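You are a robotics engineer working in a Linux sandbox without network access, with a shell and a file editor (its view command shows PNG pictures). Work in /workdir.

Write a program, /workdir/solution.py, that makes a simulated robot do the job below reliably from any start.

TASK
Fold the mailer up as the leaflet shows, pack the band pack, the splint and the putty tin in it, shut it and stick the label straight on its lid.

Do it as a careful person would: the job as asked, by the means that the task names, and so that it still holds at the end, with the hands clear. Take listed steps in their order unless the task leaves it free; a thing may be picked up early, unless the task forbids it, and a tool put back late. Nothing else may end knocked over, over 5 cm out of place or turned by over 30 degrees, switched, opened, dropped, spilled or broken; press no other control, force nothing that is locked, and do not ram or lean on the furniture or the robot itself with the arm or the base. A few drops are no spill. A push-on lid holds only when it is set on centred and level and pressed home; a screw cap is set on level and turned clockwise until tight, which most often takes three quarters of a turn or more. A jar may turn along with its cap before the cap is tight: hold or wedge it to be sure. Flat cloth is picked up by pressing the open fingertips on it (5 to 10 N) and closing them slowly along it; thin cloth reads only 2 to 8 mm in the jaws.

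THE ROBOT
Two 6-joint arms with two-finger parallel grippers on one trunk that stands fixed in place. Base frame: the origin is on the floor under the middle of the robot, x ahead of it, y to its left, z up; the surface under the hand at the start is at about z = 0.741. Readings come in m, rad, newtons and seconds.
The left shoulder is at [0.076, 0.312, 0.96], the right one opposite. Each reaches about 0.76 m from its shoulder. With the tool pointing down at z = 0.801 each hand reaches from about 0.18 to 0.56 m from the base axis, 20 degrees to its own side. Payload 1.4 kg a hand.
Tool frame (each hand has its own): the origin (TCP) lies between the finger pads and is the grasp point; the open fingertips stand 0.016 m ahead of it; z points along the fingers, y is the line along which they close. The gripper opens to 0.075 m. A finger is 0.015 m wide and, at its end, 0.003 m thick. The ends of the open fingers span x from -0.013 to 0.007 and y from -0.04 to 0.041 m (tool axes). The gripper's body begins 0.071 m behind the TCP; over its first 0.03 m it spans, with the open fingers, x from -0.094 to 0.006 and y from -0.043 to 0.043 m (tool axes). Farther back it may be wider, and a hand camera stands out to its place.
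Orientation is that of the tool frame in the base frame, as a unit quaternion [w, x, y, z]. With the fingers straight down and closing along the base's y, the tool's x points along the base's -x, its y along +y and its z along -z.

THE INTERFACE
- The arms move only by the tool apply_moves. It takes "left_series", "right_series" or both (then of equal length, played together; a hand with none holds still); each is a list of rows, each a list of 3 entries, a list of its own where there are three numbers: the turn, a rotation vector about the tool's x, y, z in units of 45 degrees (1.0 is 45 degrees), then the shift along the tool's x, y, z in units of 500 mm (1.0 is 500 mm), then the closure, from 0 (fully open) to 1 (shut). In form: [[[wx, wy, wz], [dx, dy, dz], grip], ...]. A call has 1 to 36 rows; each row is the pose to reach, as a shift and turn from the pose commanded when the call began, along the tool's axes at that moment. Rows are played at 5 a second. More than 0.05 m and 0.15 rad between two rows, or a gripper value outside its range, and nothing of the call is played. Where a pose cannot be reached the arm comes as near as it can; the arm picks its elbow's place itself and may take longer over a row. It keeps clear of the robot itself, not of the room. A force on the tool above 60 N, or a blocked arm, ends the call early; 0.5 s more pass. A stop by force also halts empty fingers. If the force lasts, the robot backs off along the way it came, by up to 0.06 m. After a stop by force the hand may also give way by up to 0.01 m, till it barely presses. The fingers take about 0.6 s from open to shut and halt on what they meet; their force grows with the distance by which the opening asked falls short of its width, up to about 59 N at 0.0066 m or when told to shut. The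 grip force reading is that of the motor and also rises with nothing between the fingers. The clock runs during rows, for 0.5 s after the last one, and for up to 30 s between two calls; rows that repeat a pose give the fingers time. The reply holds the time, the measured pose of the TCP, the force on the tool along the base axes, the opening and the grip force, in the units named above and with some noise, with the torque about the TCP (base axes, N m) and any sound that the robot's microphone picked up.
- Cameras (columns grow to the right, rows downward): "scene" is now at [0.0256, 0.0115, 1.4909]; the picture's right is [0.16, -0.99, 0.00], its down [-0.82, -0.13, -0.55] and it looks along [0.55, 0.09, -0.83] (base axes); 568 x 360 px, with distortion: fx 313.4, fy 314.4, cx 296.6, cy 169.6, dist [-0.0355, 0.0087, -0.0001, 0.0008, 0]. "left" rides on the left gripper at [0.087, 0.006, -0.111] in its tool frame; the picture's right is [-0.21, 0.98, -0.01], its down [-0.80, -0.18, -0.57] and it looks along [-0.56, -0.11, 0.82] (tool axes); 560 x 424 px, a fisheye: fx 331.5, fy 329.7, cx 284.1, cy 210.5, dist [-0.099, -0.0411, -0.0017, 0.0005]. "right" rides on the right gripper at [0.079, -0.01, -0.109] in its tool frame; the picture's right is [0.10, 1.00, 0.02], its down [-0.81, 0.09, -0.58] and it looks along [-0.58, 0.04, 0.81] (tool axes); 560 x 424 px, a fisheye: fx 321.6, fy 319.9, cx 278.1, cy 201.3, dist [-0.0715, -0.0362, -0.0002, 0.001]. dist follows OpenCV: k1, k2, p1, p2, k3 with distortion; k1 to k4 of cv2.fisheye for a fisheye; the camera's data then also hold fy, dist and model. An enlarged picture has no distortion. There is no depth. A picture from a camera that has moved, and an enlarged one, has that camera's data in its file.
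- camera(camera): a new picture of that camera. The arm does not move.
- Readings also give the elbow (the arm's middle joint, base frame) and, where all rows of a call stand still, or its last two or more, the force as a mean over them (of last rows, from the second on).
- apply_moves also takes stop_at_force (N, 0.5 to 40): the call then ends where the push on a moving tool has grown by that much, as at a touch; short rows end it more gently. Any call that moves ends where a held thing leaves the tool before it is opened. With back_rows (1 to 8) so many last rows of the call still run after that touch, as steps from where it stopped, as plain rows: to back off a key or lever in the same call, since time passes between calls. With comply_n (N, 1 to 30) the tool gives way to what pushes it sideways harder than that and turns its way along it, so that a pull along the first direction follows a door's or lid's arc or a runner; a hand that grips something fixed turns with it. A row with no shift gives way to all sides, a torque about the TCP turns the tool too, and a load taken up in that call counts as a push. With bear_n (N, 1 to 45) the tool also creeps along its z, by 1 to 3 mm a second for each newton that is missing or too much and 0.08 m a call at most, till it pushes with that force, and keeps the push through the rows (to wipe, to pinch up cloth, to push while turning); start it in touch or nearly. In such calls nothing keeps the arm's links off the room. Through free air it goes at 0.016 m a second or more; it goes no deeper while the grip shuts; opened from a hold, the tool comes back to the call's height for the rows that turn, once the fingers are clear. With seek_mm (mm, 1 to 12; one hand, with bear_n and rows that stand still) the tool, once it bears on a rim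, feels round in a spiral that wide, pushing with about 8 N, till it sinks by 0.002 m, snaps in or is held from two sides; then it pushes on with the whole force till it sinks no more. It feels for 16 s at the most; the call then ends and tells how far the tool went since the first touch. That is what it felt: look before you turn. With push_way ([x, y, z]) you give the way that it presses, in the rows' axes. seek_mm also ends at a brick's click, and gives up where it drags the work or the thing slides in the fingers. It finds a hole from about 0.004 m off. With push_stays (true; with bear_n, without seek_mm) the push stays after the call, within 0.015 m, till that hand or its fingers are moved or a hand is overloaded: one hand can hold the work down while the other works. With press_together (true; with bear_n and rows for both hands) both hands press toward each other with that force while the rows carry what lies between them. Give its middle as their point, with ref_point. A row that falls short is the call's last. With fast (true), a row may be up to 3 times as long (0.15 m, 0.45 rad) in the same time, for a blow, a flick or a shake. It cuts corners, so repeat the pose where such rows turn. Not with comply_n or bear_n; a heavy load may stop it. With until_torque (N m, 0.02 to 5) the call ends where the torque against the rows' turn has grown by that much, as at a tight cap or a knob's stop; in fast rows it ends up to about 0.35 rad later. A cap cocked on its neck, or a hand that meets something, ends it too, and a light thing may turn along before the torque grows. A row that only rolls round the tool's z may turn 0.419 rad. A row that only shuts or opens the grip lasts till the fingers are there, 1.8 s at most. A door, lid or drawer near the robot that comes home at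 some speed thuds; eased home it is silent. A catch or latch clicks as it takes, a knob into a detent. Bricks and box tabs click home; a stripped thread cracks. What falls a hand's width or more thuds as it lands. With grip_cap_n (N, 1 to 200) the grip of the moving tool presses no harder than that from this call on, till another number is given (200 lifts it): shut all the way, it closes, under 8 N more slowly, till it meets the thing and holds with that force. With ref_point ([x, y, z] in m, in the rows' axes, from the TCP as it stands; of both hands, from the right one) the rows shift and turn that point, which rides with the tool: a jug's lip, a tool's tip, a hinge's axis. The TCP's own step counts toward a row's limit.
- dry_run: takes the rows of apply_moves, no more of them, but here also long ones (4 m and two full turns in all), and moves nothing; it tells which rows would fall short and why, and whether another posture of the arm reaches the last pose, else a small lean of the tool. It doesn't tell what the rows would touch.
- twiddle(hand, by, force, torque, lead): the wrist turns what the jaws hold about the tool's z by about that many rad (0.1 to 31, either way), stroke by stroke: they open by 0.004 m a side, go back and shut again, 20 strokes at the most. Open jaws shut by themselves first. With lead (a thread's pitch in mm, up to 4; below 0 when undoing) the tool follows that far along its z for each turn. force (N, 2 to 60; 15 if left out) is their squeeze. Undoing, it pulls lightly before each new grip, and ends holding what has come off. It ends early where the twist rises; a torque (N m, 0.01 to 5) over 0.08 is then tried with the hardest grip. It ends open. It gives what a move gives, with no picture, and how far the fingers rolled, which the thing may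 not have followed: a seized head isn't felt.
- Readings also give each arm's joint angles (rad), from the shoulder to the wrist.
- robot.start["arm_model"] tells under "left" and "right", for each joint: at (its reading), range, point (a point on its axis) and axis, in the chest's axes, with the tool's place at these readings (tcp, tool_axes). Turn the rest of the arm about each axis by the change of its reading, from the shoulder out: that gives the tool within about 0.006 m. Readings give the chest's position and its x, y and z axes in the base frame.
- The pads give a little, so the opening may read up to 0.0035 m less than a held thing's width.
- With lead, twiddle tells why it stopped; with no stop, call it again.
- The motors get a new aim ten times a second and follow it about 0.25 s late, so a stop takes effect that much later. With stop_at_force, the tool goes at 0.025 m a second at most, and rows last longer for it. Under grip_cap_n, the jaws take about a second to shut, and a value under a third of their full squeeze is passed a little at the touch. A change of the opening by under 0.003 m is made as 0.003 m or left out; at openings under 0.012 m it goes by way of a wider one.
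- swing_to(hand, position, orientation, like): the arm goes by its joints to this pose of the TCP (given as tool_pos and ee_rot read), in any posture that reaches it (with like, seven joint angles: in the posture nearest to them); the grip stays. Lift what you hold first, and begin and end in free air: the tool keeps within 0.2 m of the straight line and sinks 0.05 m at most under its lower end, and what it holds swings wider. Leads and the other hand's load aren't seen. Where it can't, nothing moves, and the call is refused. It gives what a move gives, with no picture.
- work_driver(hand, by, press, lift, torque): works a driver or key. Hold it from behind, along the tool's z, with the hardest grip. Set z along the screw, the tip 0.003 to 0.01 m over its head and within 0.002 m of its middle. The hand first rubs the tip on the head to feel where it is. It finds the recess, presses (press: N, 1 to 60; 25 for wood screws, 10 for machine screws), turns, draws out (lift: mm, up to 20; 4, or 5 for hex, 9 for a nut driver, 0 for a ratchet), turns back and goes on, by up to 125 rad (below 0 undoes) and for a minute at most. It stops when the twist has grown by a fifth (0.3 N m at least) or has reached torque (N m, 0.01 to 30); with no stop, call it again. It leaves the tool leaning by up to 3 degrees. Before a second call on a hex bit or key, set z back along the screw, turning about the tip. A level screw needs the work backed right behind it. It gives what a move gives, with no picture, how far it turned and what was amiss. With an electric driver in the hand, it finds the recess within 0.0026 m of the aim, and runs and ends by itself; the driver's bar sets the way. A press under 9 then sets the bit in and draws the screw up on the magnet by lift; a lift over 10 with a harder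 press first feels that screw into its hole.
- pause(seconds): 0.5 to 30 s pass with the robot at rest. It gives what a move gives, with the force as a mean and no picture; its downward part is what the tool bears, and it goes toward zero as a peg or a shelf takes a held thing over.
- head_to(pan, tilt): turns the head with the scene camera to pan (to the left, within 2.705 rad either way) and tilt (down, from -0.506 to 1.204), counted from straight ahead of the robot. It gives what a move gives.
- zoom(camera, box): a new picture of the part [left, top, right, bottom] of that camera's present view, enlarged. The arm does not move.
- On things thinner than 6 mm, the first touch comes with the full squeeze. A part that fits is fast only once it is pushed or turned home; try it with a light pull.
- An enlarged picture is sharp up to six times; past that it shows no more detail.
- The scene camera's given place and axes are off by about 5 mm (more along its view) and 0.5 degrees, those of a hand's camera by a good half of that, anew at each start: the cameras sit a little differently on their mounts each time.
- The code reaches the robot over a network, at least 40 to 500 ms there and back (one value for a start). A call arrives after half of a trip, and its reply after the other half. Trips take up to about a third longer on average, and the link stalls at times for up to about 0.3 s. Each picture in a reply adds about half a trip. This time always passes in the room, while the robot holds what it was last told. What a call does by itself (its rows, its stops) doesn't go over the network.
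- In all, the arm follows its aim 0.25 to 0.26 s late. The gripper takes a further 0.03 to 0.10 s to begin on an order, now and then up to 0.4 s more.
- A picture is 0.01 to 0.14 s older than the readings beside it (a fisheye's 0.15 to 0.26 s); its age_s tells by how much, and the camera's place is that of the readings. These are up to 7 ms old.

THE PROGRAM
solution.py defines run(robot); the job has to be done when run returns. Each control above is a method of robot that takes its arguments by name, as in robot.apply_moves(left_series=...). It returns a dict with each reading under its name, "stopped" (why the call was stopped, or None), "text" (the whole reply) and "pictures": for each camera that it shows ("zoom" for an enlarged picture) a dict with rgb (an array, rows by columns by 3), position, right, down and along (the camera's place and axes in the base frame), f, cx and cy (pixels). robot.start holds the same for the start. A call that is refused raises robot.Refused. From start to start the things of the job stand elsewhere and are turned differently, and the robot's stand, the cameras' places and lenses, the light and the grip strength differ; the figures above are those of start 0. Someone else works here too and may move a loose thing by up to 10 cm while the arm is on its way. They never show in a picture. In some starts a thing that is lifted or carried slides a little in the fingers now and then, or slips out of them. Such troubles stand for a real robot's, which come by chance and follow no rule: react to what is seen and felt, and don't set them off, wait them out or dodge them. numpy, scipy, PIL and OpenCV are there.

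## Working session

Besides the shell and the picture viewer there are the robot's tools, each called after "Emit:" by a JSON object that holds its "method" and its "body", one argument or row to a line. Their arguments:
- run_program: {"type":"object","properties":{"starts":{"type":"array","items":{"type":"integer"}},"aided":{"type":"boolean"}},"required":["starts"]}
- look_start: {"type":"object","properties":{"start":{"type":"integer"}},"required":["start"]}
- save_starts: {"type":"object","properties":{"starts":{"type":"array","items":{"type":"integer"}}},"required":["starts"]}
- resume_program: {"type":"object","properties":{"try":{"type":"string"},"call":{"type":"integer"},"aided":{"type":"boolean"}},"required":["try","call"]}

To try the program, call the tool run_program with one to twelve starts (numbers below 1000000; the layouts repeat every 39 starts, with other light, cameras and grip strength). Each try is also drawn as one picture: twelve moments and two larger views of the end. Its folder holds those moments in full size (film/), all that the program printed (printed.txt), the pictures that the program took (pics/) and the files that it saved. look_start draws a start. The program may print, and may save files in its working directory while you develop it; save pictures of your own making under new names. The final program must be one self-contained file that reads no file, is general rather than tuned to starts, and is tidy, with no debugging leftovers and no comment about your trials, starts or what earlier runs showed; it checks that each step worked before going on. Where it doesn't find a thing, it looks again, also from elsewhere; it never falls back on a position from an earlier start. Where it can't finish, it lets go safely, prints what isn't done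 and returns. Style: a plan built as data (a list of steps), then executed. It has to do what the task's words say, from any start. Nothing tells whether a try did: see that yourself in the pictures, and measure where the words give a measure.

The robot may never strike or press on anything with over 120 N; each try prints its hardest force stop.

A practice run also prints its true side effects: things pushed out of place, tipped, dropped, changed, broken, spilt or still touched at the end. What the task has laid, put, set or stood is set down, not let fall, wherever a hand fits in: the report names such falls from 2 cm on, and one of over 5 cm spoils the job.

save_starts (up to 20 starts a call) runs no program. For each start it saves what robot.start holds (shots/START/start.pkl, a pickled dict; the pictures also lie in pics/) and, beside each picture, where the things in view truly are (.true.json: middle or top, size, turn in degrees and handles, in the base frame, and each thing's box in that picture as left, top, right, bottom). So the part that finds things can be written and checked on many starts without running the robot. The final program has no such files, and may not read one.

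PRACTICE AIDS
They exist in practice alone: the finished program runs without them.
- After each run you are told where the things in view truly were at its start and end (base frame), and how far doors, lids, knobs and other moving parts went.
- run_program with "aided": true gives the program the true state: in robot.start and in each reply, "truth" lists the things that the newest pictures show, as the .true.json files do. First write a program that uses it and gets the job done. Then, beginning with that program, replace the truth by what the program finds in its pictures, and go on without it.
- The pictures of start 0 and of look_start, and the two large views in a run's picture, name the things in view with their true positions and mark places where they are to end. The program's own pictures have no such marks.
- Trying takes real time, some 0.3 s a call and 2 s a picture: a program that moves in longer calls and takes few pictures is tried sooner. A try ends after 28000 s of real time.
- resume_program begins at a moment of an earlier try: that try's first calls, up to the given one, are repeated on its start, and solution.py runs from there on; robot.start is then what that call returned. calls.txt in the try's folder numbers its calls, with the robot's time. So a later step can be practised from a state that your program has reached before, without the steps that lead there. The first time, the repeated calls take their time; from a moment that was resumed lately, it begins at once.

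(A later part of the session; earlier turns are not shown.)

View /workdir/tmp/m.jpg

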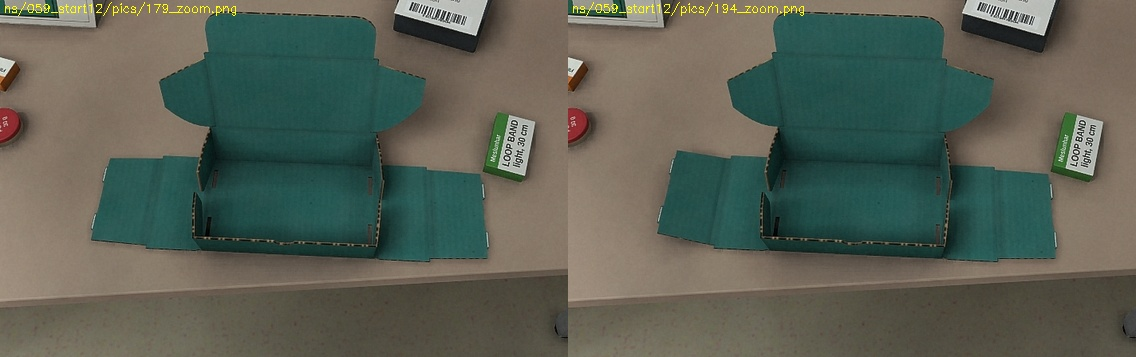

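```bash
cd /workdir && tail -3 runs/059_start12/calls.txt | cut -c1-150; python3 - <<'E'
s=open('src/fold.py').read()
s=s.replace('''    s, names, y = SIDE[hand], tuple(side_angles(hand, 0, 0)), 1.3 * skew - 42
''','''    s, y = SIDE[hand], 1.3 * skew - 42
    names = (*side_angles(hand, 0, 0), f"{hand} front ear", f"{hand} back ear")
''')
open('src/fold.py','w').write(s)
E
sed -i "s/    roll_side(b,0,hand);look(b,hand,left_inner=20);VERB/    VERB/; s/Rfe~85'/Rfe~85 Li=19'/" exp/e26.py
export M="dict(centre=[.384,.044,.736],yaw=-91)"; sh f.sh e26
```

```text
150 441.3 s apply_moves
151 446.5 s apply_moves
152 446.7 s zoom
   plan z+7+3-5 x+3-8-2; z+7+3-5 x+3-8-2; z+7+3-5 x+3-8-2; z+3+3-8 x+1-8-3; z-3+3-8 x-1-8-3; z-4+3-7 x-2-8-3; z-2+3-8 x-1-8-3; z+0+3-8 x+0-8-3;
 cpu 0.792158842086792
```

Emit:
{"method": "resume_program", "body": {
  "try": "059_start12",
  "call": 152,
  "aided": true
}}

```text
start 12: the program ran to its end; ended at 502 s after 34 calls; force stops 0; side effects: none; picture: runs/060_start12/film.png
truly, at the start (base frame, m): mailer middle [0.45, 0.119, 0.736], turned -84.0 degrees; band pack middle [0.473, -0.23, 0.743], turned -16.0 degrees; mailer inside top [0.454, 0.119, 0.737], turned -84.0 degrees; splint middle [0.573, 0.466, 0.744], turned 74.0 degrees; putty tin middle [0.482, 0.424, 0.743], turned 27.0 degrees; label middle [0.66, -0.149, 0.809], turned -109.0 degrees; mailer right front ear middle [0.372, -0.017, 0.736], turned to -0.0 degrees (shut 90.0, open 0.0); mailer right wall top middle [0.468, -0.05, 0.736], turned to 0.0 degrees (shut 90.0, open 0.0); mailer right inner wall middle [0.472, -0.084, 0.736], turned to 0.0 degrees (shut 90.0, open 0.0); mailer right outer wall middle [0.464, -0.015, 0.736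], turned to 0.0 degrees (shut 90.0, open 0.0); mailer front wall middle [0.358, 0.109, 0.736], turned to 0.0 degrees (shut 90.0, open 0.0); mailer right back ear middle [0.555, 0.002, 0.736], turned to 0.0 degrees (shut 90.0, open 0.0); mailer back wall middle [0.543, 0.129, 0.736], turned to -0.0 degrees (shut 90.0, open 0.0); mailer left front ear middle [0.346, 0.236, 0.736], turned to -0.0 degrees (shut 90.0, open 0.0); mailer left inner wall middle [0.429, 0.322, 0.736], turned to 0.0 degrees (shut 90.0, open 0.0); mailer right lid wing middle [0.647, 0.024, 0.736], turned to 0.0 degrees (shut 90.0, open 0.0)
truly, at the end (base frame, m): mailer middle [0.383, 0.044, 0.736], turned -91.0 degrees; band pack middle [0.473, -0.23, 0.743], turned -16.0 degrees; mailer inside top [0.387, 0.044, 0.737], turned -91.0 degrees; splint middle [0.573, 0.466, 0.744], turned 74.0 degrees; putty tin middle [0.482, 0.424, 0.743], turned 27.0 degrees; label middle [0.66, -0.149, 0.809], turned -109.0 degrees; mailer left inner wall middle [0.386, 0.204, 0.8], turned to 14.5 degrees (shut 90.0, open 0.0); mailer left wall top middle [0.386, 0.205, 0.765], turned to 53.9 degrees (shut 90.0, open 0.0); mailer left lid wing middle [0.46, 0.156, 0.859], turned to 20.7 degrees (shut 90.0, open 0.0); mailer left front ear middle [0.346, 0.149, 0.77], turned to 82.2 degrees (shut 90.0, open 0.0); mailer left outer wall middle [0.386, 0.176, 0.749], turned to 24.7 degrees (shut 90.0, open 0.0); mailer right inner wall middle [0.378, -0.16, 0.736], turned to -0.0 degrees (shut 90.0, open 0.0); mailer left back ear middle [0.425, 0.147, 0.77], turned to 81.8 degrees (shut 90.0, open 0.0); mailer right wall top middle [0.379, -0.126, 0.736], turned to 0.6 degrees (shut 90.0, open 0.0)
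truly, parts that move: mailer right front ear turns from 90 (shut) to 0 (open) degrees: -0 at the start, -0 to 85 on the way, 80.3 at the end; mailer right wall top turns from 90 (shut) to 0 (open) degrees: 0 at the start, 0 to 0.6 on the way, 0.6 at the end; mailer right inner wall turns from 90 (shut) to 0 (open) degrees: 0 at the start, 0 to 0 on the way, -0 at the end; mailer right outer wall turns from 90 (shut) to 0 (open) degrees: 0 at the start, 0 to 0 on the way, 0 at the end; mailer front wall turns from 90 (shut) to 0 (open) degrees: 0 at the start, 0 to 81.2 on the way, 81.1 at the end; mailer right back ear turns from 90 (shut) to 0 (open) degrees: 0 at the start, 0 to 81.7 on the way, 81.6 at the end; mailer back wall turns from 90 (shut) to 0 (open) degrees: -0 at the start, -0 to 80.3 on the way, 79.5 at the end; mailer left front ear turns from 90 (shut) to 0 (open) degrees: -0 at the start, -0 to 82.3 on the way, 82.2 at the end
```

```bash
cd /workdir && N=30 W=190 sh l.sh 2 1 4
```

```text
   plan z+7+3-5 x+3-8-2; z+7+3-5 x+3-8-2; z+7+3-5 x+3-8-2; z+3+3-8 x+1-8-3; z-3+3-8 x-1-8-3; z-4+3-7 x-2-8-3; z-2+3-8 x-1-8-3; z+0+3-8 x+0-8-3;
[456s] held z[-5 2 -8]: r tip[61 -2 2] F[1 1 19] o0  M[383, 44, 736] -92 t0 | B=80 F=81 Lbe~82 Lfe=82 Li~19 Lw~21 Rbe=82 Rfe=81
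[461s]   1/3 lag[-3 -0 -1]: l tip[-229 -16 25] F[1 -1 1] o44  M[383, 44, 736] -92 t0 | B=80 F=81 Lbe~82 Lfe=82 Li=19 Lw~21 Rbe=82 Rfe=81
[462s]   2/3 lag[-2 -0 -2]: l tip[-189 -16 20] F[-1 0 0] o30  M[383, 44, 736] -92 t0 | B=80 F=81 Lbe~82 Lfe=82 Li=20 Lw~21 Rbe=82 Rfe=81
[464s]   3/3 lag[1 -2 -0]: l tip[-170 -14 15] F[-1 0 -1] o14  M[383, 44, 736] -92 t0 | B=80 F=81 Lbe=82 Lfe=82 Li=22 Lo=6 Lt=4 Lw~21 Rbe=82 Rfe=81
[467s] home: l tip[-169 -15 15] F[-1 0 -0] o14  M[383, 44, 736] -92 t0 | B=80 F=81 Lbe=82 Lfe=82 Li=22 Lo=6 Lt=4 Lw~21 Rbe=82 Rfe=81
[468s] clamp: l tip[-169 -15 15] F[-1 0 0] o3  M[383, 44, 736] -92 t0 | B=80 F=81 Lbe=82 Lfe=82 Li=17 Lo=10 Lt=9 Lw~21 Rbe=82 Rfe=81
[470s]   1/5 lag[0 -2 -1]: l tip[-169 -14 16] F[0 -2 1] o3  M[384, 44, 736] -92 t0 | B=80 F=81 Lbe=82 Lfe=82 Li=15 Lo=11 Lt=10 Lw~21 Rbe=82 Rfe=81
[471s]   2/5 lag[1 -3 -1]: l tip[-169 -13 12] F[0 0 -1] o3  M[384, 44, 736] -92 t0 | B=80 F=81 Lbe=82 Lfe=82 Li=15 Lo=6 Lt=33 Lw~21 Rbe=82 Rfe=81
[473s]   3/5 lag[1 -2 1]: l tip[-169 -14 6] F[-1 1 -0] o3  M[384, 44, 736] -92 t0 | B=80 F=81 Lbe=82 Lfe=82 Li=14 Lt=60 Lw~21 Rbe=82 Rfe=81
[474s]   4/5 lag[1 -2 -1]: l tip[-167 -14 6] F[-2 -0 7] o3  M[384, 44, 736] -92 t0 | B=80 F=81 Lbe=82 Lfe=82 Li=12 Lt=82 Lw~21 Rbe=82 Rfe=81
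[476s]   5/5 lag[0 -1 -1]: l tip[-165 -15 6] F[-3 -5 8] o3  M[384, 44, 736] -92 t0 | B=80 F=81 Lbe=82 Lfe=82 Li=12 Lt=98 Lw~21 Rbe=82 Rfe=81
  waited [2.6, 0.0] M[384, 44, 736] -92 t0 | B=80 F=81 Lbe=82 Lfe=82 Li=12 Lt=98 Lw~21 Rbe=82 Rfe=81
[483s]   1/7 lag[-1 -2 -5]: l tip[-160 -14 31] F[-0 -1 -2] o3  M[384, 44, 736] -92 t0 | B=80 F=81 Lbe=82 Lfe=82 Li=9 Lo=23 Lt=85 Lw~21 Rbe=82 Rfe=81
[484s]   2/7 lag[-0 -2 -3]: l tip[-149 -14 49] F[-0 1 -3] o3  M[384, 44, 736] -92 t0 | B=80 F=81 Lbe=82 Lfe=82 Li=8 Lo=41 Lt=72 Lw~21 Rbe=82 Rfe=81
[486s]   3/7 lag[-1 -1 -3]: l tip[-136 -15 59] F[-3 -4 -1] o3  M[383, 44, 736] -92 t0 | B=80 F=81 Lbe=82 Lfe=82 Li=7 Lo=56 Lt=60 Lw~21 Rbe=82 Rfe=81
[487s]   4/7 lag[-0 -1 -2]: l tip[-149 -15 50] F[1 2 -2] o2  M[383, 44, 736] -92 t0 | B=80 F=81 Lbe=82 Lfe=82 Li=6 Lo=43 Lt=56 Lw~21 Rbe=82 Rfe=81
[488s]   5/7 lag[-1 -1 -2]: l tip[-157 -15 39] F[-0 0 0] o2  M[383, 44, 736] -91 t0 | B=80 F=81 Lbe=82 Lfe=82 Li=6 Lo=31 Lt=54 Lw~21 Rbe=82 Rfe=80
[490s]   6/7 lag[-1 0 -2]: l tip[-157 -16 44] F[1 -1 0] o36  M[383, 44, 736] -91 t0 | B=80 F=81 Lbe=82 Lfe=82 Li=14 Lo=25 Lt=54 Lw~21 Rbe=82 Rfe=80
[493s]   7/7 lag[-2 -1 -4]: l tip[-156 -15 126] F[0 3 -1] o36  M[383, 44, 736] -91 t0 | B=80 F=81 Lbe~82 Lfe=82 Li=14 Lo~25 Lt=54 Lw=21 Rbe=82 Rfe=80
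LOOK left [502s] M[383, 44, 736] -91 t0 | B~80 F~81 Lbe=82 Lfe=82 Li=14 Lo=25 Lt=54 Lw=21 Rbe~82 Rfe~80
```

View /workdir/tmp/m.jpg

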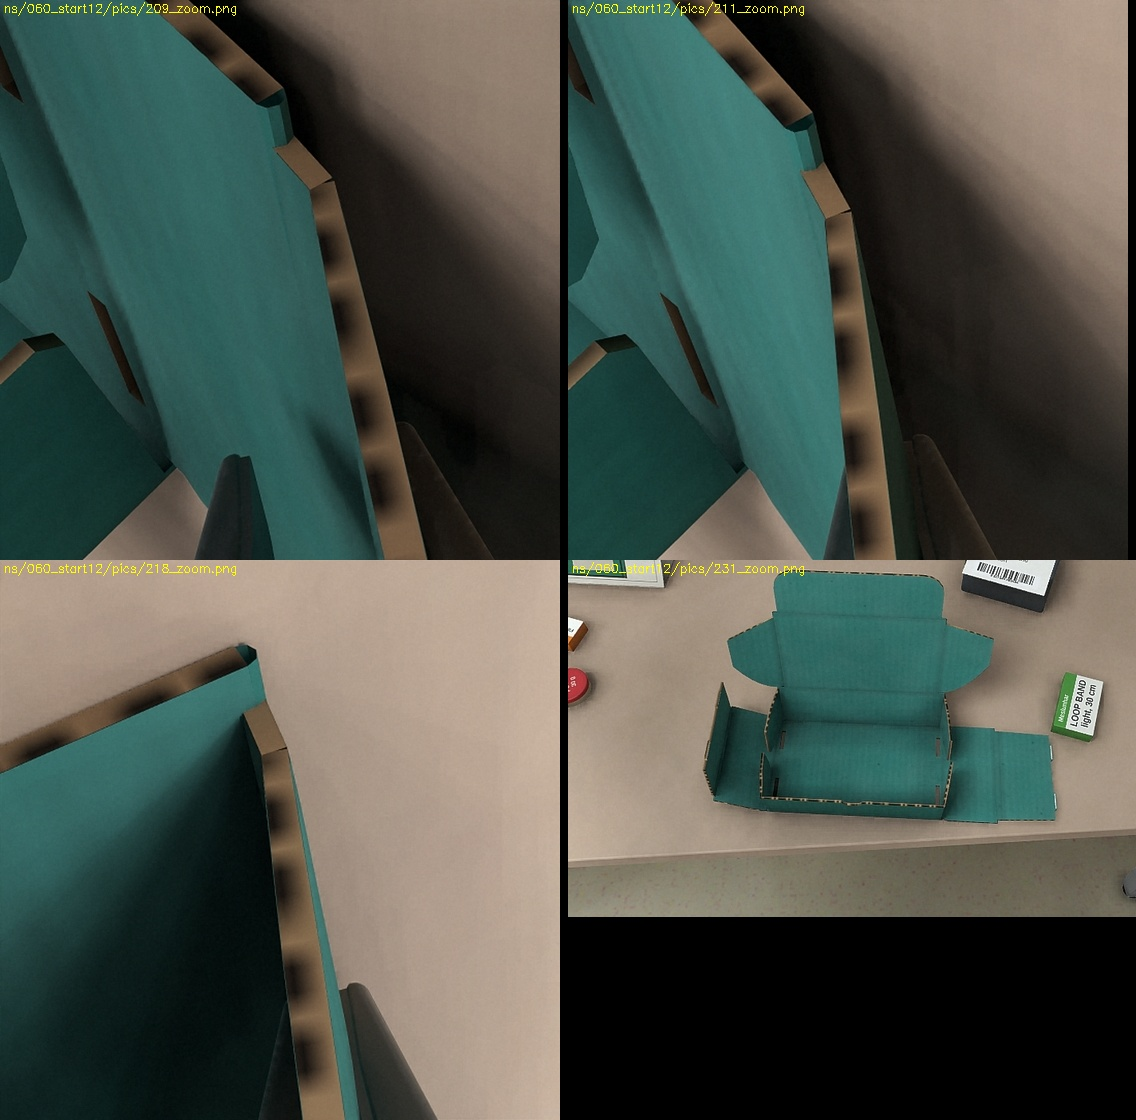

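```bash
cd /workdir && tail -1 runs/060_start12/calls.txt; python3 - <<'E'
s=open('src/fold.py').read()
s=s.replace("top = np.interp(rolled, (0, 30, 110, 180), (0, 8, 70, 90))","top = np.interp(rolled, (0, 68, 117, 180), (0, 54, 78, 90))")
a=s.index("def side_rolling");b=s.index("# ---------------------------------------------------------------- steps that fold")
s=s[:a]+'''def side_rolling(hand, y, angles):
    """Stops that raise the outer wall with one finger, then roll the inner wall down to it with the other."""
    s, outer, inner = SIDE[hand], f"{hand} outer", f"{hand} inner"
    now = angles[f"{hand} top"] + angles[inner]
    without = (*side_angles(hand, 0, 0), f"{hand} front ear", f"{hand} back ear")
    way = [{outer: angle} for angle in np.linspace(angles[outer], 88, 5)]
    stops = rearing(outer, (s * 167.5, y), s * EX, way, way, 44, 125, narrow=75)[:7]
    stops[0] = replace(stops[1], poses=stops[1].poses @ pose(None, -0.08 * EZ))

    def stop(rolled):
        then = side_angles(hand, np.interp(rolled, (140, 170), (88, 90)), rolled)
        places = folded(then)
        high, radius = np.interp(rolled, (90, 170), (47, 24)), np.interp(rolled, (110, 170), (34, 41))
        outside = apply(places[outer], np.array([s * (103.2 + high), y, 0]) * MM) / MM
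        span = apply(places[inner], np.array([s * (173.1 + radius), y, 0]) * MM) / MM - outside
        turns, costs = leaning(s * EX, math.atan2(span[2], abs(span[0])) / DEG, (0,))
        return touch(outside, s * EX, lambda _: costs, s * EX, turns, angles=then, speed=0.03,
                     closure=closure_for(np.linalg.norm(span)),
                     force=(-2.4 * s, 0, -np.interp(rolled, (now, now + 45, 180), (0, 3, 1.5))))

    return [replace(stop, without=without) for stop in stops + [stop(rolled) for rolled in np.linspace(now, 172, 7)]]


'''+s[b:]
a=s.index("def rearing");b=s.index("    def stop(angles, off=0.0, high=0.0)")
s=s[:a]+'''def leaning(out, lean, skews=(-12, 0, 12)):
    """Orientations whose fingers close across a crease and lean outward from it, with their costs."""
    crease, tilts = np.cross(out, EZ), np.tile(np.arange(-56, 57, 8), 2)
    turns = (rot(-crease * lean * DEG) @ rot(np.outer(tilts, out) * DEG)
             @ np.repeat([axes(-EZ, crease), axes(-EZ, -crease)], len(tilts) // 2, 0))
    return (np.vstack([rot(EZ * skew * DEG) @ turns for skew in skews]),
            np.concatenate([(tilts / 45) ** 2 + abs(skew) / 30 for skew in skews]))


def rearing(panel, edge, out, way, back, lean, length, narrow=40):
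    """Stops that put a leaning finger under the raised edge of a panel and take it through a list of creases.

    back: the creases on the way back, as the card follows the finger. length: of the crease, in mm.
    """
    crease, (turns, costs) = np.cross(out, EZ), leaning(out, lean)
    costs += ((42 - lean) / 45) ** 2

'''+s[b:]
s=s.replace("(60, 120), (75, 40))","(60, 120), (75, narrow))")
open('src/fold.py','w').write(s)
E
cat > exp/e27.py <<'E'
@guarded
def run(robot):
    b=stored_bench(robot,'B~80 F~81 Lbe=82 Lfe=82 Li=14 Lo=25 Lt=54 Lw=21 Rbe~82 Rfe~80');A=b.angles
    hand='left';s=SIDE[hand];o=OTHER[hand]
    VERB[0]=1
    stroke = b.plan(hand, *(side_rolling(hand, y, A) for y in (-25,-10, 5)))
    b.hold([(-s * x, 0) for x in (25, 50)], stroke, press=16)
    b.play(b.begin(stroke));b.angles.update(side_angles(hand,90,180))
    b.rig.grip(hand, 1, grip_cap_n=15);b.rig.wait(2);peek(b,hand,(-100,-40,40),100)
    b.rig.grip(hand, closure_for(24), grip_cap_n=200);b.rig.wait()
    b.rig.move({hand: [pose(None, 0.07 * EZ) @ b.arms[hand].aim]})
    look(b,hand)
E
export M="dict(centre=[.384,.044,.736],yaw=-91)"; sh f.sh e27
```

```text
186 502.2 s zoom
   plan z+6+1-6 x+1-9-1; z+6+2-6 x+2-9-2; z+6+2-6 x+2-9-2; z+6+2-6 x+2-9-2; z+5+2-7 x+1-9-2; z+2+2-8 x+1-9-2; z+0+2-9 x+0-9-2;
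 cpu 0.6368250846862793
```

Emit:
{"method": "resume_program", "body": {
  "try": "060_start12",
  "call": 186,
  "aided": true
}}

```text
start 12: the program ran to its end; ended at 550 s after 30 calls; force stops 0; side effects: kit box left side is still touched; kit box left roll is still touched; kit box left inner is still touched; picture: runs/061_start12/film.png
truly, at the start (base frame, m): mailer middle [0.45, 0.119, 0.736], turned -84.0 degrees; band pack middle [0.473, -0.23, 0.743], turned -16.0 degrees; mailer inside top [0.454, 0.119, 0.737], turned -84.0 degrees; splint middle [0.573, 0.466, 0.744], turned 74.0 degrees; putty tin middle [0.482, 0.424, 0.743], turned 27.0 degrees; label middle [0.66, -0.149, 0.809], turned -109.0 degrees; mailer right front ear middle [0.372, -0.017, 0.736], turned to -0.0 degrees (shut 90.0, open 0.0); mailer right wall top middle [0.468, -0.05, 0.736], turned to 0.0 degrees (shut 90.0, open 0.0); mailer right inner wall middle [0.472, -0.084, 0.736], turned to 0.0 degrees (shut 90.0, open 0.0); mailer right outer wall middle [0.464, -0.015, 0.736], turned to 0.0 degrees (shut 90.0, open 0.0); mailer front wall middle [0.358, 0.109, 0.736], turned to 0.0 degrees (shut 90.0, open 0.0); mailer right back ear middle [0.555, 0.002, 0.736], turned to 0.0 degrees (shut 90.0, open 0.0); mailer back wall middle [0.543, 0.129, 0.736], turned to -0.0 degrees (shut 90.0, open 0.0); mailer left front ear middle [0.346, 0.236, 0.736], turned to -0.0 degrees (shut 90.0, open 0.0); mailer left inner wall middle [0.429, 0.322, 0.736], turned to 0.0 degrees (shut 90.0, open 0.0); mailer right lid wing middle [0.647, 0.024, 0.736], turned to 0.0 degrees (shut 90.0, open 0.0)
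truly, at the end (base frame, m): mailer middle [0.278, 0.376, 0.867], turned -101.0 degrees; band pack middle [0.473, -0.23, 0.743], turned -16.0 degrees; mailer inside top [0.282, 0.375, 0.867], turned -101.0 degrees; splint middle [0.573, 0.466, 0.744], turned 74.0 degrees; putty tin middle [0.482, 0.424, 0.743], turned 27.0 degrees; label middle [0.66, -0.149, 0.809], turned -109.0 degrees; mailer left front ear middle [0.257, 0.438, 0.973], turned to 65.9 degrees (shut 90.0, open 0.0); mailer left inner wall middle [0.309, 0.444, 1.0], turned to 93.6 degrees (shut 90.0, open 0.0); mailer left wall top middle [0.308, 0.474, 0.994], turned to 9.1 degrees (shut 90.0, open 0.0); mailer left outer wall middle [0.3, 0.464, 0.961], turned to 31.4 degrees (shut 90.0, open 0.0); mailer left back ear middle [0.339, 0.431, 0.95], turned to 81.3 degrees (shut 90.0, open 0.0); mailer left lid wing middle [0.39, 0.381, 1.014], turned to 20.6 degrees (shut 90.0, open 0.0); mailer front wall middle [0.216, 0.357, 0.904], turned to 76.5 degrees (shut 90.0, open 0.0); mailer back wall middle [0.349, 0.354, 0.875], turned to 78.3 degrees (shut 90.0, open 0.0); mailer lid middle [0.38, 0.296, 0.938], turned to 0.7 degrees (shut 90.0, open 0.0); mailer tuck flap middle [0.41, 0.24, 0.999], turned to 0.0 degrees (shut 90.0, open 0.0)
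truly, parts that move: mailer right front ear turns from 90 (shut) to 0 (open) degrees: -0 at the start, -0 to 85 on the way, 80.3 at the end; mailer right wall top turns from 90 (shut) to 0 (open) degrees: 0 at the start, 0 to 0.6 on the way, 0.6 at the end; mailer right inner wall turns from 90 (shut) to 0 (open) degrees: 0 at the start, 0 to 1.9 on the way, 1.9 at the end; mailer right outer wall turns from 90 (shut) to 0 (open) degrees: 0 at the start, 0 to 11.2 on the way, 11.2 at the end; mailer front wall turns from 90 (shut) to 0 (open) degrees: 0 at the start, 0 to 81.2 on the way, 76.5 at the end; mailer right back ear turns from 90 (shut) to 0 (open) degrees: 0 at the start, 0 to 81.7 on the way, 81.5 at the end; mailer back wall turns from 90 (shut) to 0 (open) degrees: -0 at the start, -0 to 80.3 on the way, 78.3 at the end; mailer left front ear turns from 90 (shut) to 0 (open) degrees: -0 at the start, -0 to 84.3 on the way, 65.9 at the end
```

```bash
cd /workdir && N=30 W=190 sh l.sh 2 1 2
```

```text
   plan z+6+1-6 x+1-9-1; z+6+2-6 x+2-9-2; z+6+2-6 x+2-9-2; z+6+2-6 x+2-9-2; z+5+2-7 x+1-9-2; z+2+2-8 x+1-9-2; z+0+2-9 x+0-9-2;
[512s] held z[-5 2 -8]: r tip[57 -8 2] F[0 0 17] o0  M[383, 44, 736] -91 t0 | B=80 F=81 Lbe~82 Lfe=82 Li~14 Lo~25 Lt~54 Lw~21 Rbe=82 Rfe=80
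[517s]   1/13 lag[-2 -0 -3]: l tip[-134 -25 47] F[-1 1 -0] o75  M[383, 44, 736] -91 t0 | B=80 F=81 Lbe=82 Lfe=82 Li=14 Lo=25 Lt=54 Lw~21 Rbe=82 Rfe=80
[518s]   2/13 lag[-0 -0 -0]: l tip[-122 -25 45] F[-0 3 -3] o75  M[383, 44, 736] -91 t0 | B=80 F=81 Lbe=82 Lfe=82 Li=14 Lo=27 Lt=54 Lw~21 Rbe=82 Rfe=80
[520s]   3/13 lag[-4 0 -5]: l tip[-110 -25 61] F[-2 3 -1] o75  M[383, 44, 736] -91 t0 | B=80 F=81 Lbe=82 Lfe=82 Li=14 Lo=45 Lt=54 Lw~21 Rbe=82 Rfe=80
[521s]   4/13 lag[-3 1 -2]: l tip[-101 -26 68] F[-2 -0 -3] o75  M[383, 44, 736] -91 t0 | B=80 F=81 Lbe=82 Lfe=82 Li=14 Lo=59 Lt=53 Lw~21 Rbe=82 Rfe=80
[522s]   5/13 lag[3 1 3]: l tip[-96 -26 70] F[-6 -0 2] o75  M[383, 44, 736] -91 t0 | B=79 F=81 Lbe=83 Lfe=83 Li=15 Lo=64 Lt=50 Lw~21 Rbe=82 Rfe=80
[523s]   6/13 lag[11 1 6]: l tip[-92 -26 70] F[-8 -4 4] o75  M[383, 44, 736] -91 t0 | B=79 F=80 Lbe=84 Lfe=84 Li=16 Lo=68 Lt=47 Lw~21 Rbe=82 Rfe=80
[524s]   7/13 lag[14 3 8]: l tip[-103 -28 59] F[-7 -5 3] o63  M[383, 40, 736] -90 t0 | B=79 F=80 Lbe=82 Lfe=82 Li=94 Lo=51 Lt=-8 Lw~21 Rbe=82 Rfe=80
[526s]   8/13 lag[7 1 3]: l tip[-94 -26 59] F[-5 -1 3] o63  M[384, 40, 736] -91 t0 | B=79 F=80 Lbe=82 Lfe=83 Li=94 Lo=61 Lt=-8 Lw~21 Rbe=82 Rfe=80
[527s]   9/13 lag[5 1 -2]: l tip[-91 -26 56] F[-4 -0 3] o63  M[384, 40, 736] -91 t0 | B=79 F=80 Lbe=83 Lfe=83 Li=94 Lo=64 Lt=-4 Lw~21 Rbe=82 Rfe=80
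[528s]   10/13 lag[4 1 -6]: l tip[-91 -26 51] F[-5 -2 7] o63  M[384, 40, 736] -91 t0 | B=79 F=80 Lbe=83 Lfe=83 Li=94 Lo=64 Lt=3 Lw~21 Rbe=82 Rfe=80
[529s]   11/13 lag[9 1 -6]: l tip[-98 -26 44] F[-6 -3 8] o63  M[384, 40, 736] -91 t0 | B=79 F=80 Lbe=82 Lfe=82 Li=94 Lo=59 Lt=16 Lw~21 Rbe=82 Rfe=80
[530s]   12/13 lag[3 1 -12]: l tip[-95 -26 42] F[-6 -7 10] o63  M[384, 40, 736] -91 t0 | B=78 F=80 Lbe=91 Lfe=83 Li=94 Lo=63 Lt=19 Lw~21 Rbe=82 Rfe=80
[531s]   13/13 lag[-4 1 -17]: l tip[-93 -26 42] F[-3 -5 16] o63  M[384, 40, 736] -91 t0 | B=79 F=80 Lbe=100 Lfe=84 Li=94 Lo=68 Lt=18 Lw~21 Rbe=82 Rfe=80
  waited [63.7, 0.0] M[384, 40, 736] -91 t0 | B=79 F=80 Lbe=101 Lfe=84 Li=91 Lo=68 Lt=21 Lw~21 Rbe=82 Rfe=80
  waited [63.4, 0.0] M[384, 40, 736] -91 t0 | B=80 F=80 Lbe=100 Lfe=84 Li=93 Lo=68 Lt=20 Lw~21 Rbe=82 Rfe=80
   MOVED [540s] [1 -1 20] 0.0 ['<module>', 'run', 'run', 'move', 'play']
   MOVED [543s] [-107 336 111] -10.0 ['run', 'look', 'step_back', 'travel', 'follow', 'play']
LOOK left [549s] M[278, 376, 867] -101 t42 | B=78 F=76 Lbe=81 Lfe=66 Li=94 Lo=31 Lt=9 Lw=21 Rbe~82 Rfe~80 Ro~11
```

View /workdir/tmp/m.jpg

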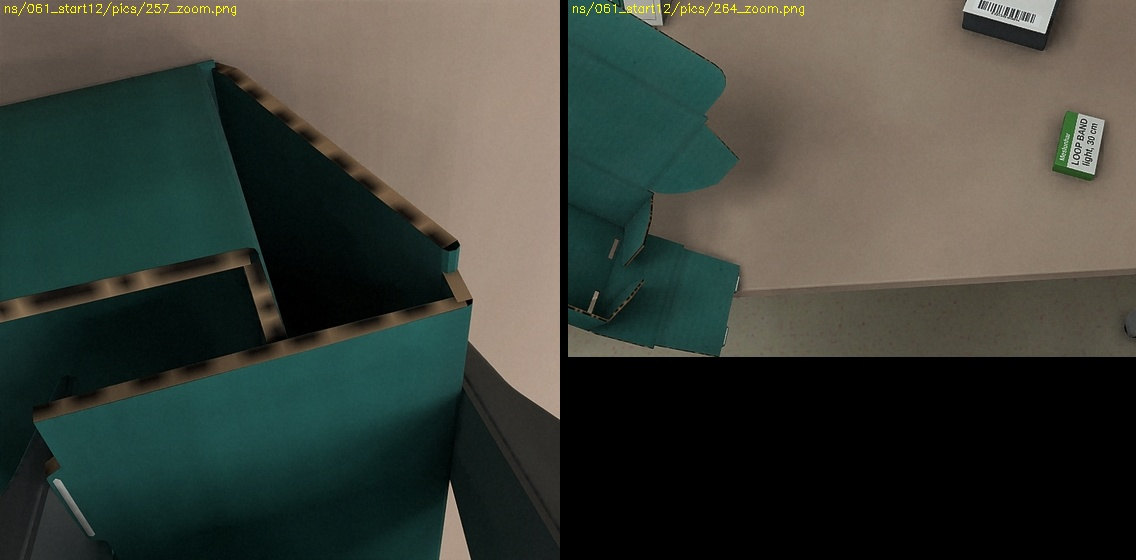

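```bash
cd /workdir && python3 - <<'E'
s=open('src/fold.py').read()
a=s.index("def side_rolling");b=s.index("# ---------------------------------------------------------------- steps that fold")
s=s[:a]+'''def side_lifting(hand, now):
    """Stops that stand the outer wall up with shut fingers."""
    s, outer = SIDE[hand], f"{hand} outer"

    def stop(angle, off=0):
        like = both(near(2, (-s, 0.3, -0.7), 32), near(1, (-0.6 * s, 0, 1), 40, True))
        return behind(outer, s * 152, -5, {outer: angle}, like, off, without=side_panels(hand), speed=0.05,
                      force=crease_push(outer, {outer: angle}, 52, 125) * np.clip((angle - now) / 30, 0, 1))

    def away(angle):
        return replace(stop(angle), poses=pose(None, 0.025 * s * EX) @ stop(angle).poses)

    way = [away(now)] + [stop(angle) for angle in np.linspace(now, 91, 5)]
    return way + eased([away(48)] + [stop(angle) for angle in (48, 59, 70, 81)])


def side_rolling(hand, y, angles):
    """Stops that roll the inner wall over with one finger, while the other bears up the outer wall."""
    s, outer, inner = SIDE[hand], f"{hand} outer", f"{hand} inner"
    now = np.array([angles[outer], angles[f"{hand} top"] + angles[inner]])

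    def stop(raised, rolled, off=0):
        then = side_angles(hand, raised, rolled)
        places = folded(then)
        high, radius = np.interp(rolled, (90, 170), (46, 24)), np.interp(raised + rolled, (120, 200, 260), (20, 34, 41))
        point = apply(places[inner], np.array([s * (173.1 + radius), y, -off]) * MM) / MM
        span = point - apply(places[outer], np.array([s * (103.2 + high), y, 0]) * MM) / MM
        turns, costs = leaning(s * EX, min(50, math.atan2(span[2], -s * span[0]) / DEG), (0,))
        share = np.clip((raised - now[0]) / (88 - now[0]), 0, 1)
        return touch(point, -places[inner][:3, 2], lambda _: costs, -s * EX, turns, angles=then, speed=0.03,
                     closure=closure_for(min(46, np.linalg.norm(span))), without=side_panels(hand),
                     force=share * np.array([-2.4 * s, 0, -np.interp(raised + rolled, (150, 200, 270), (0, 3, 1.5))]))

    way = [*np.linspace(now, (88, now[1] + 30), 4), *np.linspace((88, now[1] + 30), (90, 173), 6)[1:]]
    return [stop(*now, 20)] + [stop(*pair) for pair in way]


'''+s[b:]
s=s.replace("lean, length, narrow=40)","lean, length)").replace("(75, narrow)","(75, 40)")
s=s.replace('''    s, y = SIDE[hand], 1.3 * skew - 42
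    names = (*side_angles(hand, 0, 0), f"{hand} front ear", f"{hand} back ear")
''','''    s, y, names = SIDE[hand], 1.3 * skew - 42, side_panels(hand)
''')
s=s.replace('''def side_angles(hand, outer, rolled):''','''def side_panels(hand):
    return tuple(f"{hand} {name}" for name in ("outer", "top", "inner", "front ear", "back ear"))


def side_angles(hand, outer, rolled):''')
s=s.replace('''    return {f"{hand} outer": outer, f"{hand} top": top, f"{hand} inner": rolled - top}''','''    return dict(zip(side_panels(hand), (outer, top, rolled - top)))''')
open('src/fold.py','w').write(s)
E
cat > exp/e27.py <<'E'
@guarded
def run(robot):
    b=stored_bench(robot,'B~80 F~81 Lbe=82 Lfe=82 Li=14 Lo=25 Lt=54 Lw=21 Rbe~82 Rfe~80');A=b.angles
    hand='left';s=SIDE[hand];o=OTHER[hand]
    VERB[0]=3
    lift=b.plan(hand,side_lifting(hand,A['left outer']))
    stroke = b.plan(hand, *(side_rolling(hand, y, {**A,'left outer':49}) for y in (-25,-10, 5)))
    b.hold([(-s * x, 0) for x in (25, 45)], lift,stroke, press=16)
    bend_over(b,b.begin(lift),4);VERB[0]=1
    b.play(b.begin(stroke));b.angles.update(side_angles(hand,90,180))
    b.rig.grip(hand, 1, grip_cap_n=15);b.rig.wait(2);peek(b,hand,(-100,-40,40),100)
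    b.rig.grip(hand, closure_for(b.arms[hand].opening/MM+14), grip_cap_n=200);b.rig.wait()
    b.rig.move({hand: [pose(None, 0.07 * EZ) @ b.arms[hand].aim]})
    look(b,hand)
E
export M="dict(centre=[.384,.044,.736],yaw=-91)"; sh f.sh e27
```

```text
   plan z+7+2-5 x+2-9+0; z+7+2-5 x+2-9+0; z+7+2-5 x+2-9+0; z+7+2-5 x+2-9+0; z+7+2-5 x+2-9+0; z+8+2-4 x+2-9+0;
   plan z+7+1-6 x+1-9-1; z+7+1-6 x+1-9-1; z+4+2-8 x+1-9-2; z+2+2-8 x+1-9-2; z+0+2-9 x+0-9-2;
 cpu 0.9156806468963623
```

Emit:
{"method": "resume_program", "body": {
  "try": "060_start12",
  "call": 186,
  "aided": true
}}

```text
start 12: the program ran to its end; ended at 571 s after 40 calls; force stops 0; side effects: none; picture: runs/062_start12/film.png
truly, at the start (base frame, m): mailer middle [0.45, 0.119, 0.736], turned -84.0 degrees; band pack middle [0.473, -0.23, 0.743], turned -16.0 degrees; mailer inside top [0.454, 0.119, 0.737], turned -84.0 degrees; splint middle [0.573, 0.466, 0.744], turned 74.0 degrees; putty tin middle [0.482, 0.424, 0.743], turned 27.0 degrees; label middle [0.66, -0.149, 0.809], turned -109.0 degrees; mailer right front ear middle [0.372, -0.017, 0.736], turned to -0.0 degrees (shut 90.0, open 0.0); mailer right wall top middle [0.468, -0.05, 0.736], turned to 0.0 degrees (shut 90.0, open 0.0); mailer right inner wall middle [0.472, -0.084, 0.736], turned to 0.0 degrees (shut 90.0, open 0.0); mailer right outer wall middle [0.464, -0.015, 0.736], turned to 0.0 degrees (shut 90.0, open 0.0); mailer front wall middle [0.358, 0.109, 0.736], turned to 0.0 degrees (shut 90.0, open 0.0); mailer right back ear middle [0.555, 0.002, 0.736], turned to 0.0 degrees (shut 90.0, open 0.0); mailer back wall middle [0.543, 0.129, 0.736], turned to -0.0 degrees (shut 90.0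, open 0.0); mailer left front ear middle [0.346, 0.236, 0.736], turned to -0.0 degrees (shut 90.0, open 0.0); mailer left inner wall middle [0.429, 0.322, 0.736], turned to 0.0 degrees (shut 90.0, open 0.0); mailer right lid wing middle [0.647, 0.024, 0.736], turned to 0.0 degrees (shut 90.0, open 0.0)
truly, at the end (base frame, m): mailer middle [0.383, 0.044, 0.736], turned -91.0 degrees; band pack middle [0.473, -0.23, 0.743], turned -16.0 degrees; mailer inside top [0.387, 0.044, 0.737], turned -91.0 degrees; splint middle [0.573, 0.466, 0.744], turned 74.0 degrees; putty tin middle [0.482, 0.424, 0.743], turned 27.0 degrees; label middle [0.66, -0.149, 0.809], turned -109.0 degrees; mailer left wall top middle [0.385, 0.185, 0.789], turned to 52.6 degrees (shut 90.0, open 0.0); mailer left lid wing middle [0.452, 0.157, 0.86], turned to 20.6 degrees (shut 90.0, open 0.0); mailer left inner wall middle [0.385, 0.154, 0.8], turned to 60.9 degrees (shut 90.0, open 0.0); mailer left front ear middle [0.347, 0.148, 0.769], turned to 82.3 degrees (shut 90.0, open 0.0); mailer left outer wall middle [0.385, 0.167, 0.761], turned to 52.0 degrees (shut 90.0, open 0.0); mailer right inner wall middle [0.381, -0.16, 0.736], turned to -0.0 degrees (shut 90.0, open 0.0); mailer left back ear middle [0.423, 0.147, 0.769], turned to 81.8 degrees (shut 90.0, open 0.0); mailer right wall top middle [0.381, -0.126, 0.736], turned to 0.6 degrees (shut 90.0, open 0.0); mailer right lid wing middle [0.457, -0.073, 0.859], turned to 0.2 degrees (shut 90.0, open 0.0)
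truly, parts that move: mailer right front ear turns from 90 (shut) to 0 (open) degrees: -0 at the start, -0 to 80.3 on the way, 80.3 at the end; mailer right wall top turns from 90 (shut) to 0 (open) degrees: 0 at the start, 0 to 0.6 on the way, 0.6 at the end; mailer right inner wall turns from 90 (shut) to 0 (open) degrees: 0 at the start, 0 to 0 on the way, -0 at the end; mailer right outer wall turns from 90 (shut) to 0 (open) degrees: 0 at the start, 0 to 0.4 on the way, 0 at the end; mailer front wall turns from 90 (shut) to 0 (open) degrees: 0 at the start, 0 to 83.2 on the way, 83.2 at the end; mailer right back ear turns from 90 (shut) to 0 (open) degrees: 0 at the start, 0 to 81.6 on the way, 81.5 at the end; mailer back wall turns from 90 (shut) to 0 (open) degrees: -0 at the start, -0 to 83.1 on the way, 83.1 at the end; mailer left front ear turns from 90 (shut) to 0 (open) degrees: -0 at the start, -0 to 100.6 on the way, 82.3 at the end
```

```bash
cd /workdir && N=30 W=190 sh l.sh 2 1 2
```

```text
   plan z+7+2-5 x+2-9+0; z+8+2-4 x+2-9+0; z+7+2-5 x+2-9+0; z+7+2-5 x+2-9+0; z+7+2-5 x+2-9+0; z+8+2-4 x+2-9+0;
   plan z+7+1-6 x+1-9-1; z+7+1-6 x+1-9-1; z+4+2-8 x+1-9-2; z+2+2-8 x+1-9-2; z+0+2-9 x+0-9-2;
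[512s] held z[-5 3 -7]: r tip[33 -8 2] F[1 -1 18] o0  M[383, 44, 736] -91 t0 | B=80 F=81 Lbe=82 Lfe=82 Li~14 Lo~25 Lt~54 Lw~21 Rbe=82 Rfe=80
[518s]   3/5 lag[-1 -0 -1]: l tip[-132 -5 40] F[-2 -1 -3] o0  M[383, 44, 736] -91 t0 | B=80 F=81 Lbe=82 Lfe=82 Li=14 Lo=57 Lt=54 Lw~21 Rbe=82 Rfe=80
[520s]   5/5 lag[-1 -1 0]: l tip[-106 -4 50] F[-3 0 -1] o0  M[383, 44, 736] -91 t0 | B=79 F=80 Lbe=94 Lfe=93 Li=14 Lo=91 Lt=52 Lw~21 Rbe=82 Rfe=80
  waited [0.0, 0.0] M[383, 44, 736] -91 t0 | B=79 F=80 Lbe=94 Lfe=93 Li=14 Lo=91 Lt=52 Lw~21 Rbe=82 Rfe=80
[526s]   3/5 lag[-4 -2 -5]: l tip[-129 -3 45] F[1 -2 1] o0  M[383, 44, 736] -91 t0 | B=79 F=80 Lbe=83 Lfe=84 Li=14 Lo=66 Lt=52 Lw~21 Rbe=82 Rfe=80
[528s]   5/5 lag[-3 -2 -4]: l tip[-161 -3 38] F[2 -2 2] o0  M[383, 44, 736] -91 t0 | B=79 F=80 Lbe=82 Lfe=82 Li=14 Lo=50 Lt=52 Lw~21 Rbe=82 Rfe=80
[531s]   1/9 lag[-3 -2 -3]: l tip[-147 -23 62] F[-1 -0 -1] o39  M[383, 44, 736] -91 t0 | B=79 F=80 Lbe=82 Lfe=82 Li=16 Lo=50 Lt=53 Lw~21 Rbe=82 Rfe=80
[533s]   2/9 lag[-5 -1 -5]: l tip[-122 -24 69] F[-2 3 -1] o39  M[383, 44, 736] -91 t0 | B=79 F=80 Lbe=83 Lfe=83 Li=17 Lo=65 Lt=57 Lw~21 Rbe=82 Rfe=80
[535s]   3/9 lag[-3 -0 -4]: l tip[-101 -25 67] F[-3 -1 2] o42  M[383, 44, 736] -91 t0 | B=79 F=80 Lbe=87 Lfe=87 Li=18 Lo=80 Lt=57 Lw~21 Rbe=82 Rfe=80
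[536s]   4/9 lag[-3 -0 -4]: l tip[-85 -25 61] F[-3 -3 1] o42  M[383, 44, 736] -91 t0 | B=79 F=80 Lbe=98 Lfe=98 Li=26 Lo=92 Lt=63 Lw~21 Rbe=82 Rfe=80
[538s]   5/9 lag[-3 -0 -5]: l tip[-83 -25 55] F[-4 -3 4] o42  M[383, 44, 736] -91 t0 | B=80 F=80 Lbe=100 Lfe=101 Li=36 Lo=92 Lt=66 Lw~21 Rbe=82 Rfe=80
[539s]   6/9 lag[-2 -1 -10]: l tip[-84 -24 53] F[-4 0 7] o38  M[383, 44, 736] -91 t0 | B=80 F=80 Lbe=98 Lfe=99 Li=50 Lo=92 Lt=64 Lw~21 Rbe=82 Rfe=80
[540s]   7/9 lag[-2 -1 -13]: l tip[-87 -24 49] F[-5 -4 8] o31  M[383, 44, 736] -91 t0 | B=80 F=80 Lbe=96 Lfe=96 Li=69 Lo=91 Lt=61 Lw~21 Rbe=82 Rfe=80
   >> [541s] stopped in row 1 (left hand): the held thing left the tool; the commanded pose is now the measured one 
[546s]   8/9 lag[-1 -0 -11]: l tip[-91 -25 41] F[-2 -2 9] o23  M[382, 44, 736] -91 t0 | B=81 F=81 Lbe=93 Lfe=93 Li=92 Lo=90 Lt=61 Lw~21 Rbe=82 Rfe=80
   >> [548s] stopped in row 1 (left hand): the held thing left the tool; the commanded pose is now the measured one 
[552s]   9/9 lag[-1 -2 -7]: l tip[-96 -23 32] F[-4 -1 5] o13  M[383, 44, 736] -91 t0 | B=83 F=83 Lbe=91 Lfe=91 Li=107 Lo=90 Lt=68 Lw~21 Rbe=82 Rfe=80
  waited [10.2, 0.0] M[383, 44, 736] -91 t0 | B=83 F=83 Lbe=90 Lfe=90 Li=111 Lo=90 Lt=69 Lw~21 Rbe=82 Rfe=80
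  waited [24.3, 0.0] M[383, 44, 736] -91 t0 | B=83 F=83 Lbe=90 Lfe=90 Li=91 Lo=90 Lt=69 Lw~21 Rbe=82 Rfe=80
LOOK left [570s] M[383, 44, 736] -91 t0 | B~83 F~83 Lbe=82 Lfe=82 Li=61 Lo=52 Lt=53 Lw=21 Rbe~82 Rfe~80
```

View /workdir/tmp/m.jpg

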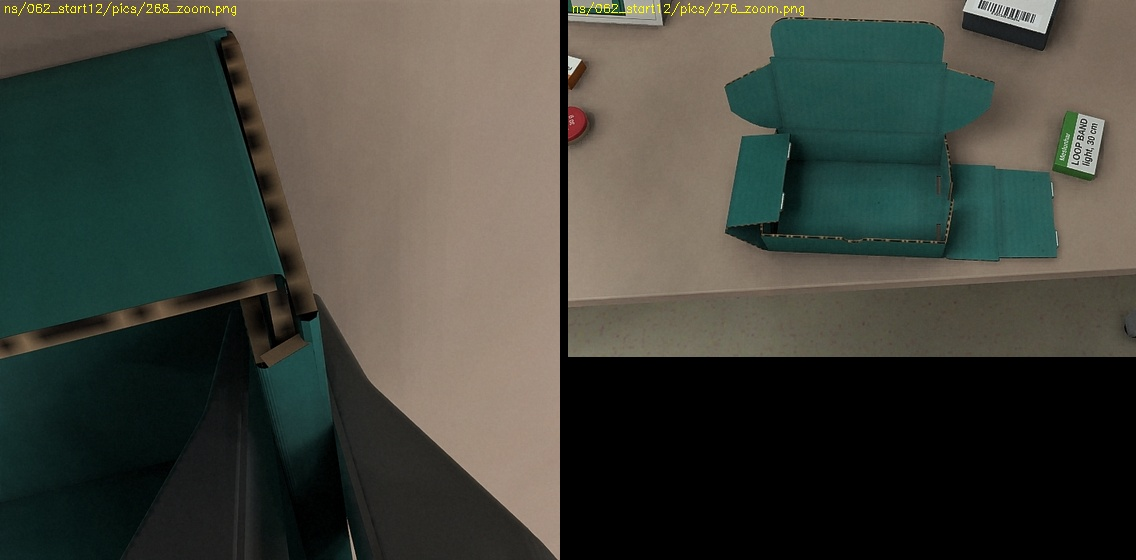

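```bash
cd /workdir && python3 - <<'E'
s=open('src/fold.py').read()
s=s.replace('''def side_panels(hand):''','''def ear_pressing(hand, angles, press):
    """Stops that set an open finger on each ear of a side and draw them together: that stands both walls upright."""
    ears = f"{hand} front ear", f"{hand} back ear"

    def stop(share, high=0.0, force=0.0):
        then = {wall: angles[wall] + share * (91 - angles[wall]) for wall in ("front", "back")}
        a, b = (apply(folded({**angles, **then})[ear], np.array([SIDE[hand] * reach, y, 1.5]) * MM) / MM
                for ear, y in zip(ears, (-119.5, 119.5)))
        turns = np.array([axes(-EZ, side * EX) for side in (1, -1)])
        return touch((a + b) / 2 + high * EZ, None, None, None, turns, angles=then, force=-force * EZ, without=ears,
                     closure=closure_for(min(75, b[1] - a[1] - 2.5 - 3 * share)), speed=0.03)

    reach = max(26, 113 - (angles["front"] + angles["back"]) / 2)
    return [stop(0, 22), stop(0, 0, 2), stop(0.3, 0, 4), stop(0.65, 0, 5), stop(1, 0, 6), stop(1, 0, press)]


def side_panels(hand):''')
open('src/fold.py','w').write(s)
E
cat > exp/e28.py <<'E'
@guarded
def run(robot):
    b=stored_bench(robot,'B~80 F~80 Lbe=82 Lfe=82 Lw=21 Rbe~82 Rfe~85 Li=27 Lo=50 Lt=5');A=b.angles
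    hand='left';s=SIDE[hand];o=OTHER[hand]
    VERB[0]=1
    stroke = b.plan(hand, *(side_rolling(hand, y, A) for y in (-25,-10, 5)))
    ears=b.plan(o,ear_pressing(o,A,13));b.play(b.begin(ears));b.holds[o]=ears.poses[-1],-13*EZ;peek(b,o,(104,0,50),100)
    b.play(b.begin(stroke));b.angles.update(side_angles(hand,90,180))
    b.rig.grip(hand, 1, grip_cap_n=15);b.rig.wait(2);peek(b,hand,(-100,-40,40),100)
    b.rig.grip(hand, closure_for(b.arms[hand].opening/MM+14), grip_cap_n=200);b.rig.wait()
    b.rig.move({hand: [pose(None, 0.07 * EZ) @ b.arms[hand].aim]})
    look(b,hand)
E
export M="dict(centre=[.384,.044,.736],yaw=-91)"; sh f.sh e28
```

```text
   plan z+7+0-6 x+0-9+0; z+7+0-6 x+0-9+0; z+7+2-6 x+2-9-2; z+3+2-8 x+1-9-2; z+1+2-9 x+0-9-2;
Trouble the right hand has no room at stop 2 of its stroke ['run', '_planned', 'plan', 'plan', 'plan_stroke']
 cpu 0.0831763744354248
```

```bash
cd /workdir && python3 - <<'E'
s=open('src/fold.py').read()
a=s.index("def ear_pressing");b=s.index("def side_panels")
s=s[:a]+'''def ear_pressing(ear, angles):
    """Stops that set shut fingertips across an ear's top edge and draw it down to the floor: its wall stands upright."""
    hand, wall, _ = ear.split()
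    turns = np.vstack([rot(np.outer(np.arange(0, 50, 8), EX) * DEG) @ axes(-EZ, side * EX) for side in (1, -1)])

    def stop(angle, high=0.0, press=0.0):
        place = folded({**angles, wall: angle})[ear]
        point = apply(place, np.array([SIDE[hand] * 125, 120 if wall == "back" else -120, 1.5]) * MM) / MM
        return touch(point + high * EZ, EZ, near(2, -EZ, 70), None, turns, angles={wall: angle}, force=-press * EZ,
                     without=(ear,), speed=0.04, grasps=1e3 * np.arange(len(turns)))

    now = angles[wall]
    return [stop(now, 22), stop(now, 0, 2), stop(now, 0, 6), stop(92, 0, 8), stop(88, 3), stop(86, 25)]


'''+s[b:]
open('src/fold.py','w').write(s)
E
cat > exp/e28.py <<'E'
@guarded
def run(robot):
    b=stored_bench(robot,'B~80 F~80 Lbe=82 Lfe=82 Lw=21 Rbe~82 Rfe~85 Li=27 Lo=50 Lt=5');A=b.angles
    hand='left';s=SIDE[hand];o=OTHER[hand]
    def ears():
        VERB[0]=3
        for w in ('back','front'):
            b.play(b.begin(b.plan(o,ear_pressing(f'{o} {w} ear',A),alone=False)));A[w]=85
    ears();VERB[0]=1
    stroke = b.plan(hand, *(side_rolling(hand, y, A) for y in (-25,-10, 5)))
    b.hold([(-s * x, 0) for x in (25, 45)], stroke, press=16)
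    b.play(b.begin(stroke));b.angles.update(side_angles(hand,90,180))
    b.rig.grip(hand, 1, grip_cap_n=15);b.rig.wait(2)
    if 'click' not in b.rig.heard:
        b.rig.grip(hand, closure_for(14));b.let_go(o);ears()
        b.rig.grip(hand, 1, grip_cap_n=15);b.rig.wait(2)
    peek(b,hand,(-100,-40,40),100)
    b.rig.grip(hand, closure_for(b.arms[hand].opening/MM+14), grip_cap_n=200);b.rig.wait()
    b.rig.move({hand: [pose(None, 0.07 * EZ) @ b.arms[hand].aim]})
    look(b,hand)
E
export M="dict(centre=[.384,.044,.736],yaw=-91)"; sh f.sh e28
```

```text
   plan z+0+5-8 x+9+0+0; z+0+5-8 x+9+0+0; z+0+5-8 x+9+0+0;
   plan z+0+0-9 x+9+0+0; z+0+0-9 x+9+0+0; z+0+0-9 x+9+0+0;
   plan z+7+1-6 x+1-9-1; z+7+1-6 x+1-9-1; z+6+4-5 x+3-8-2; z+3+4-8 x+1-8-3; z+0+4-8 x+0-8-4;
Trouble the right hand has no room at stop 0 of its stroke ['run', 'ears', '_planned', 'plan', 'plan', 'plan_stroke']
 cpu 0.6589460372924805
```

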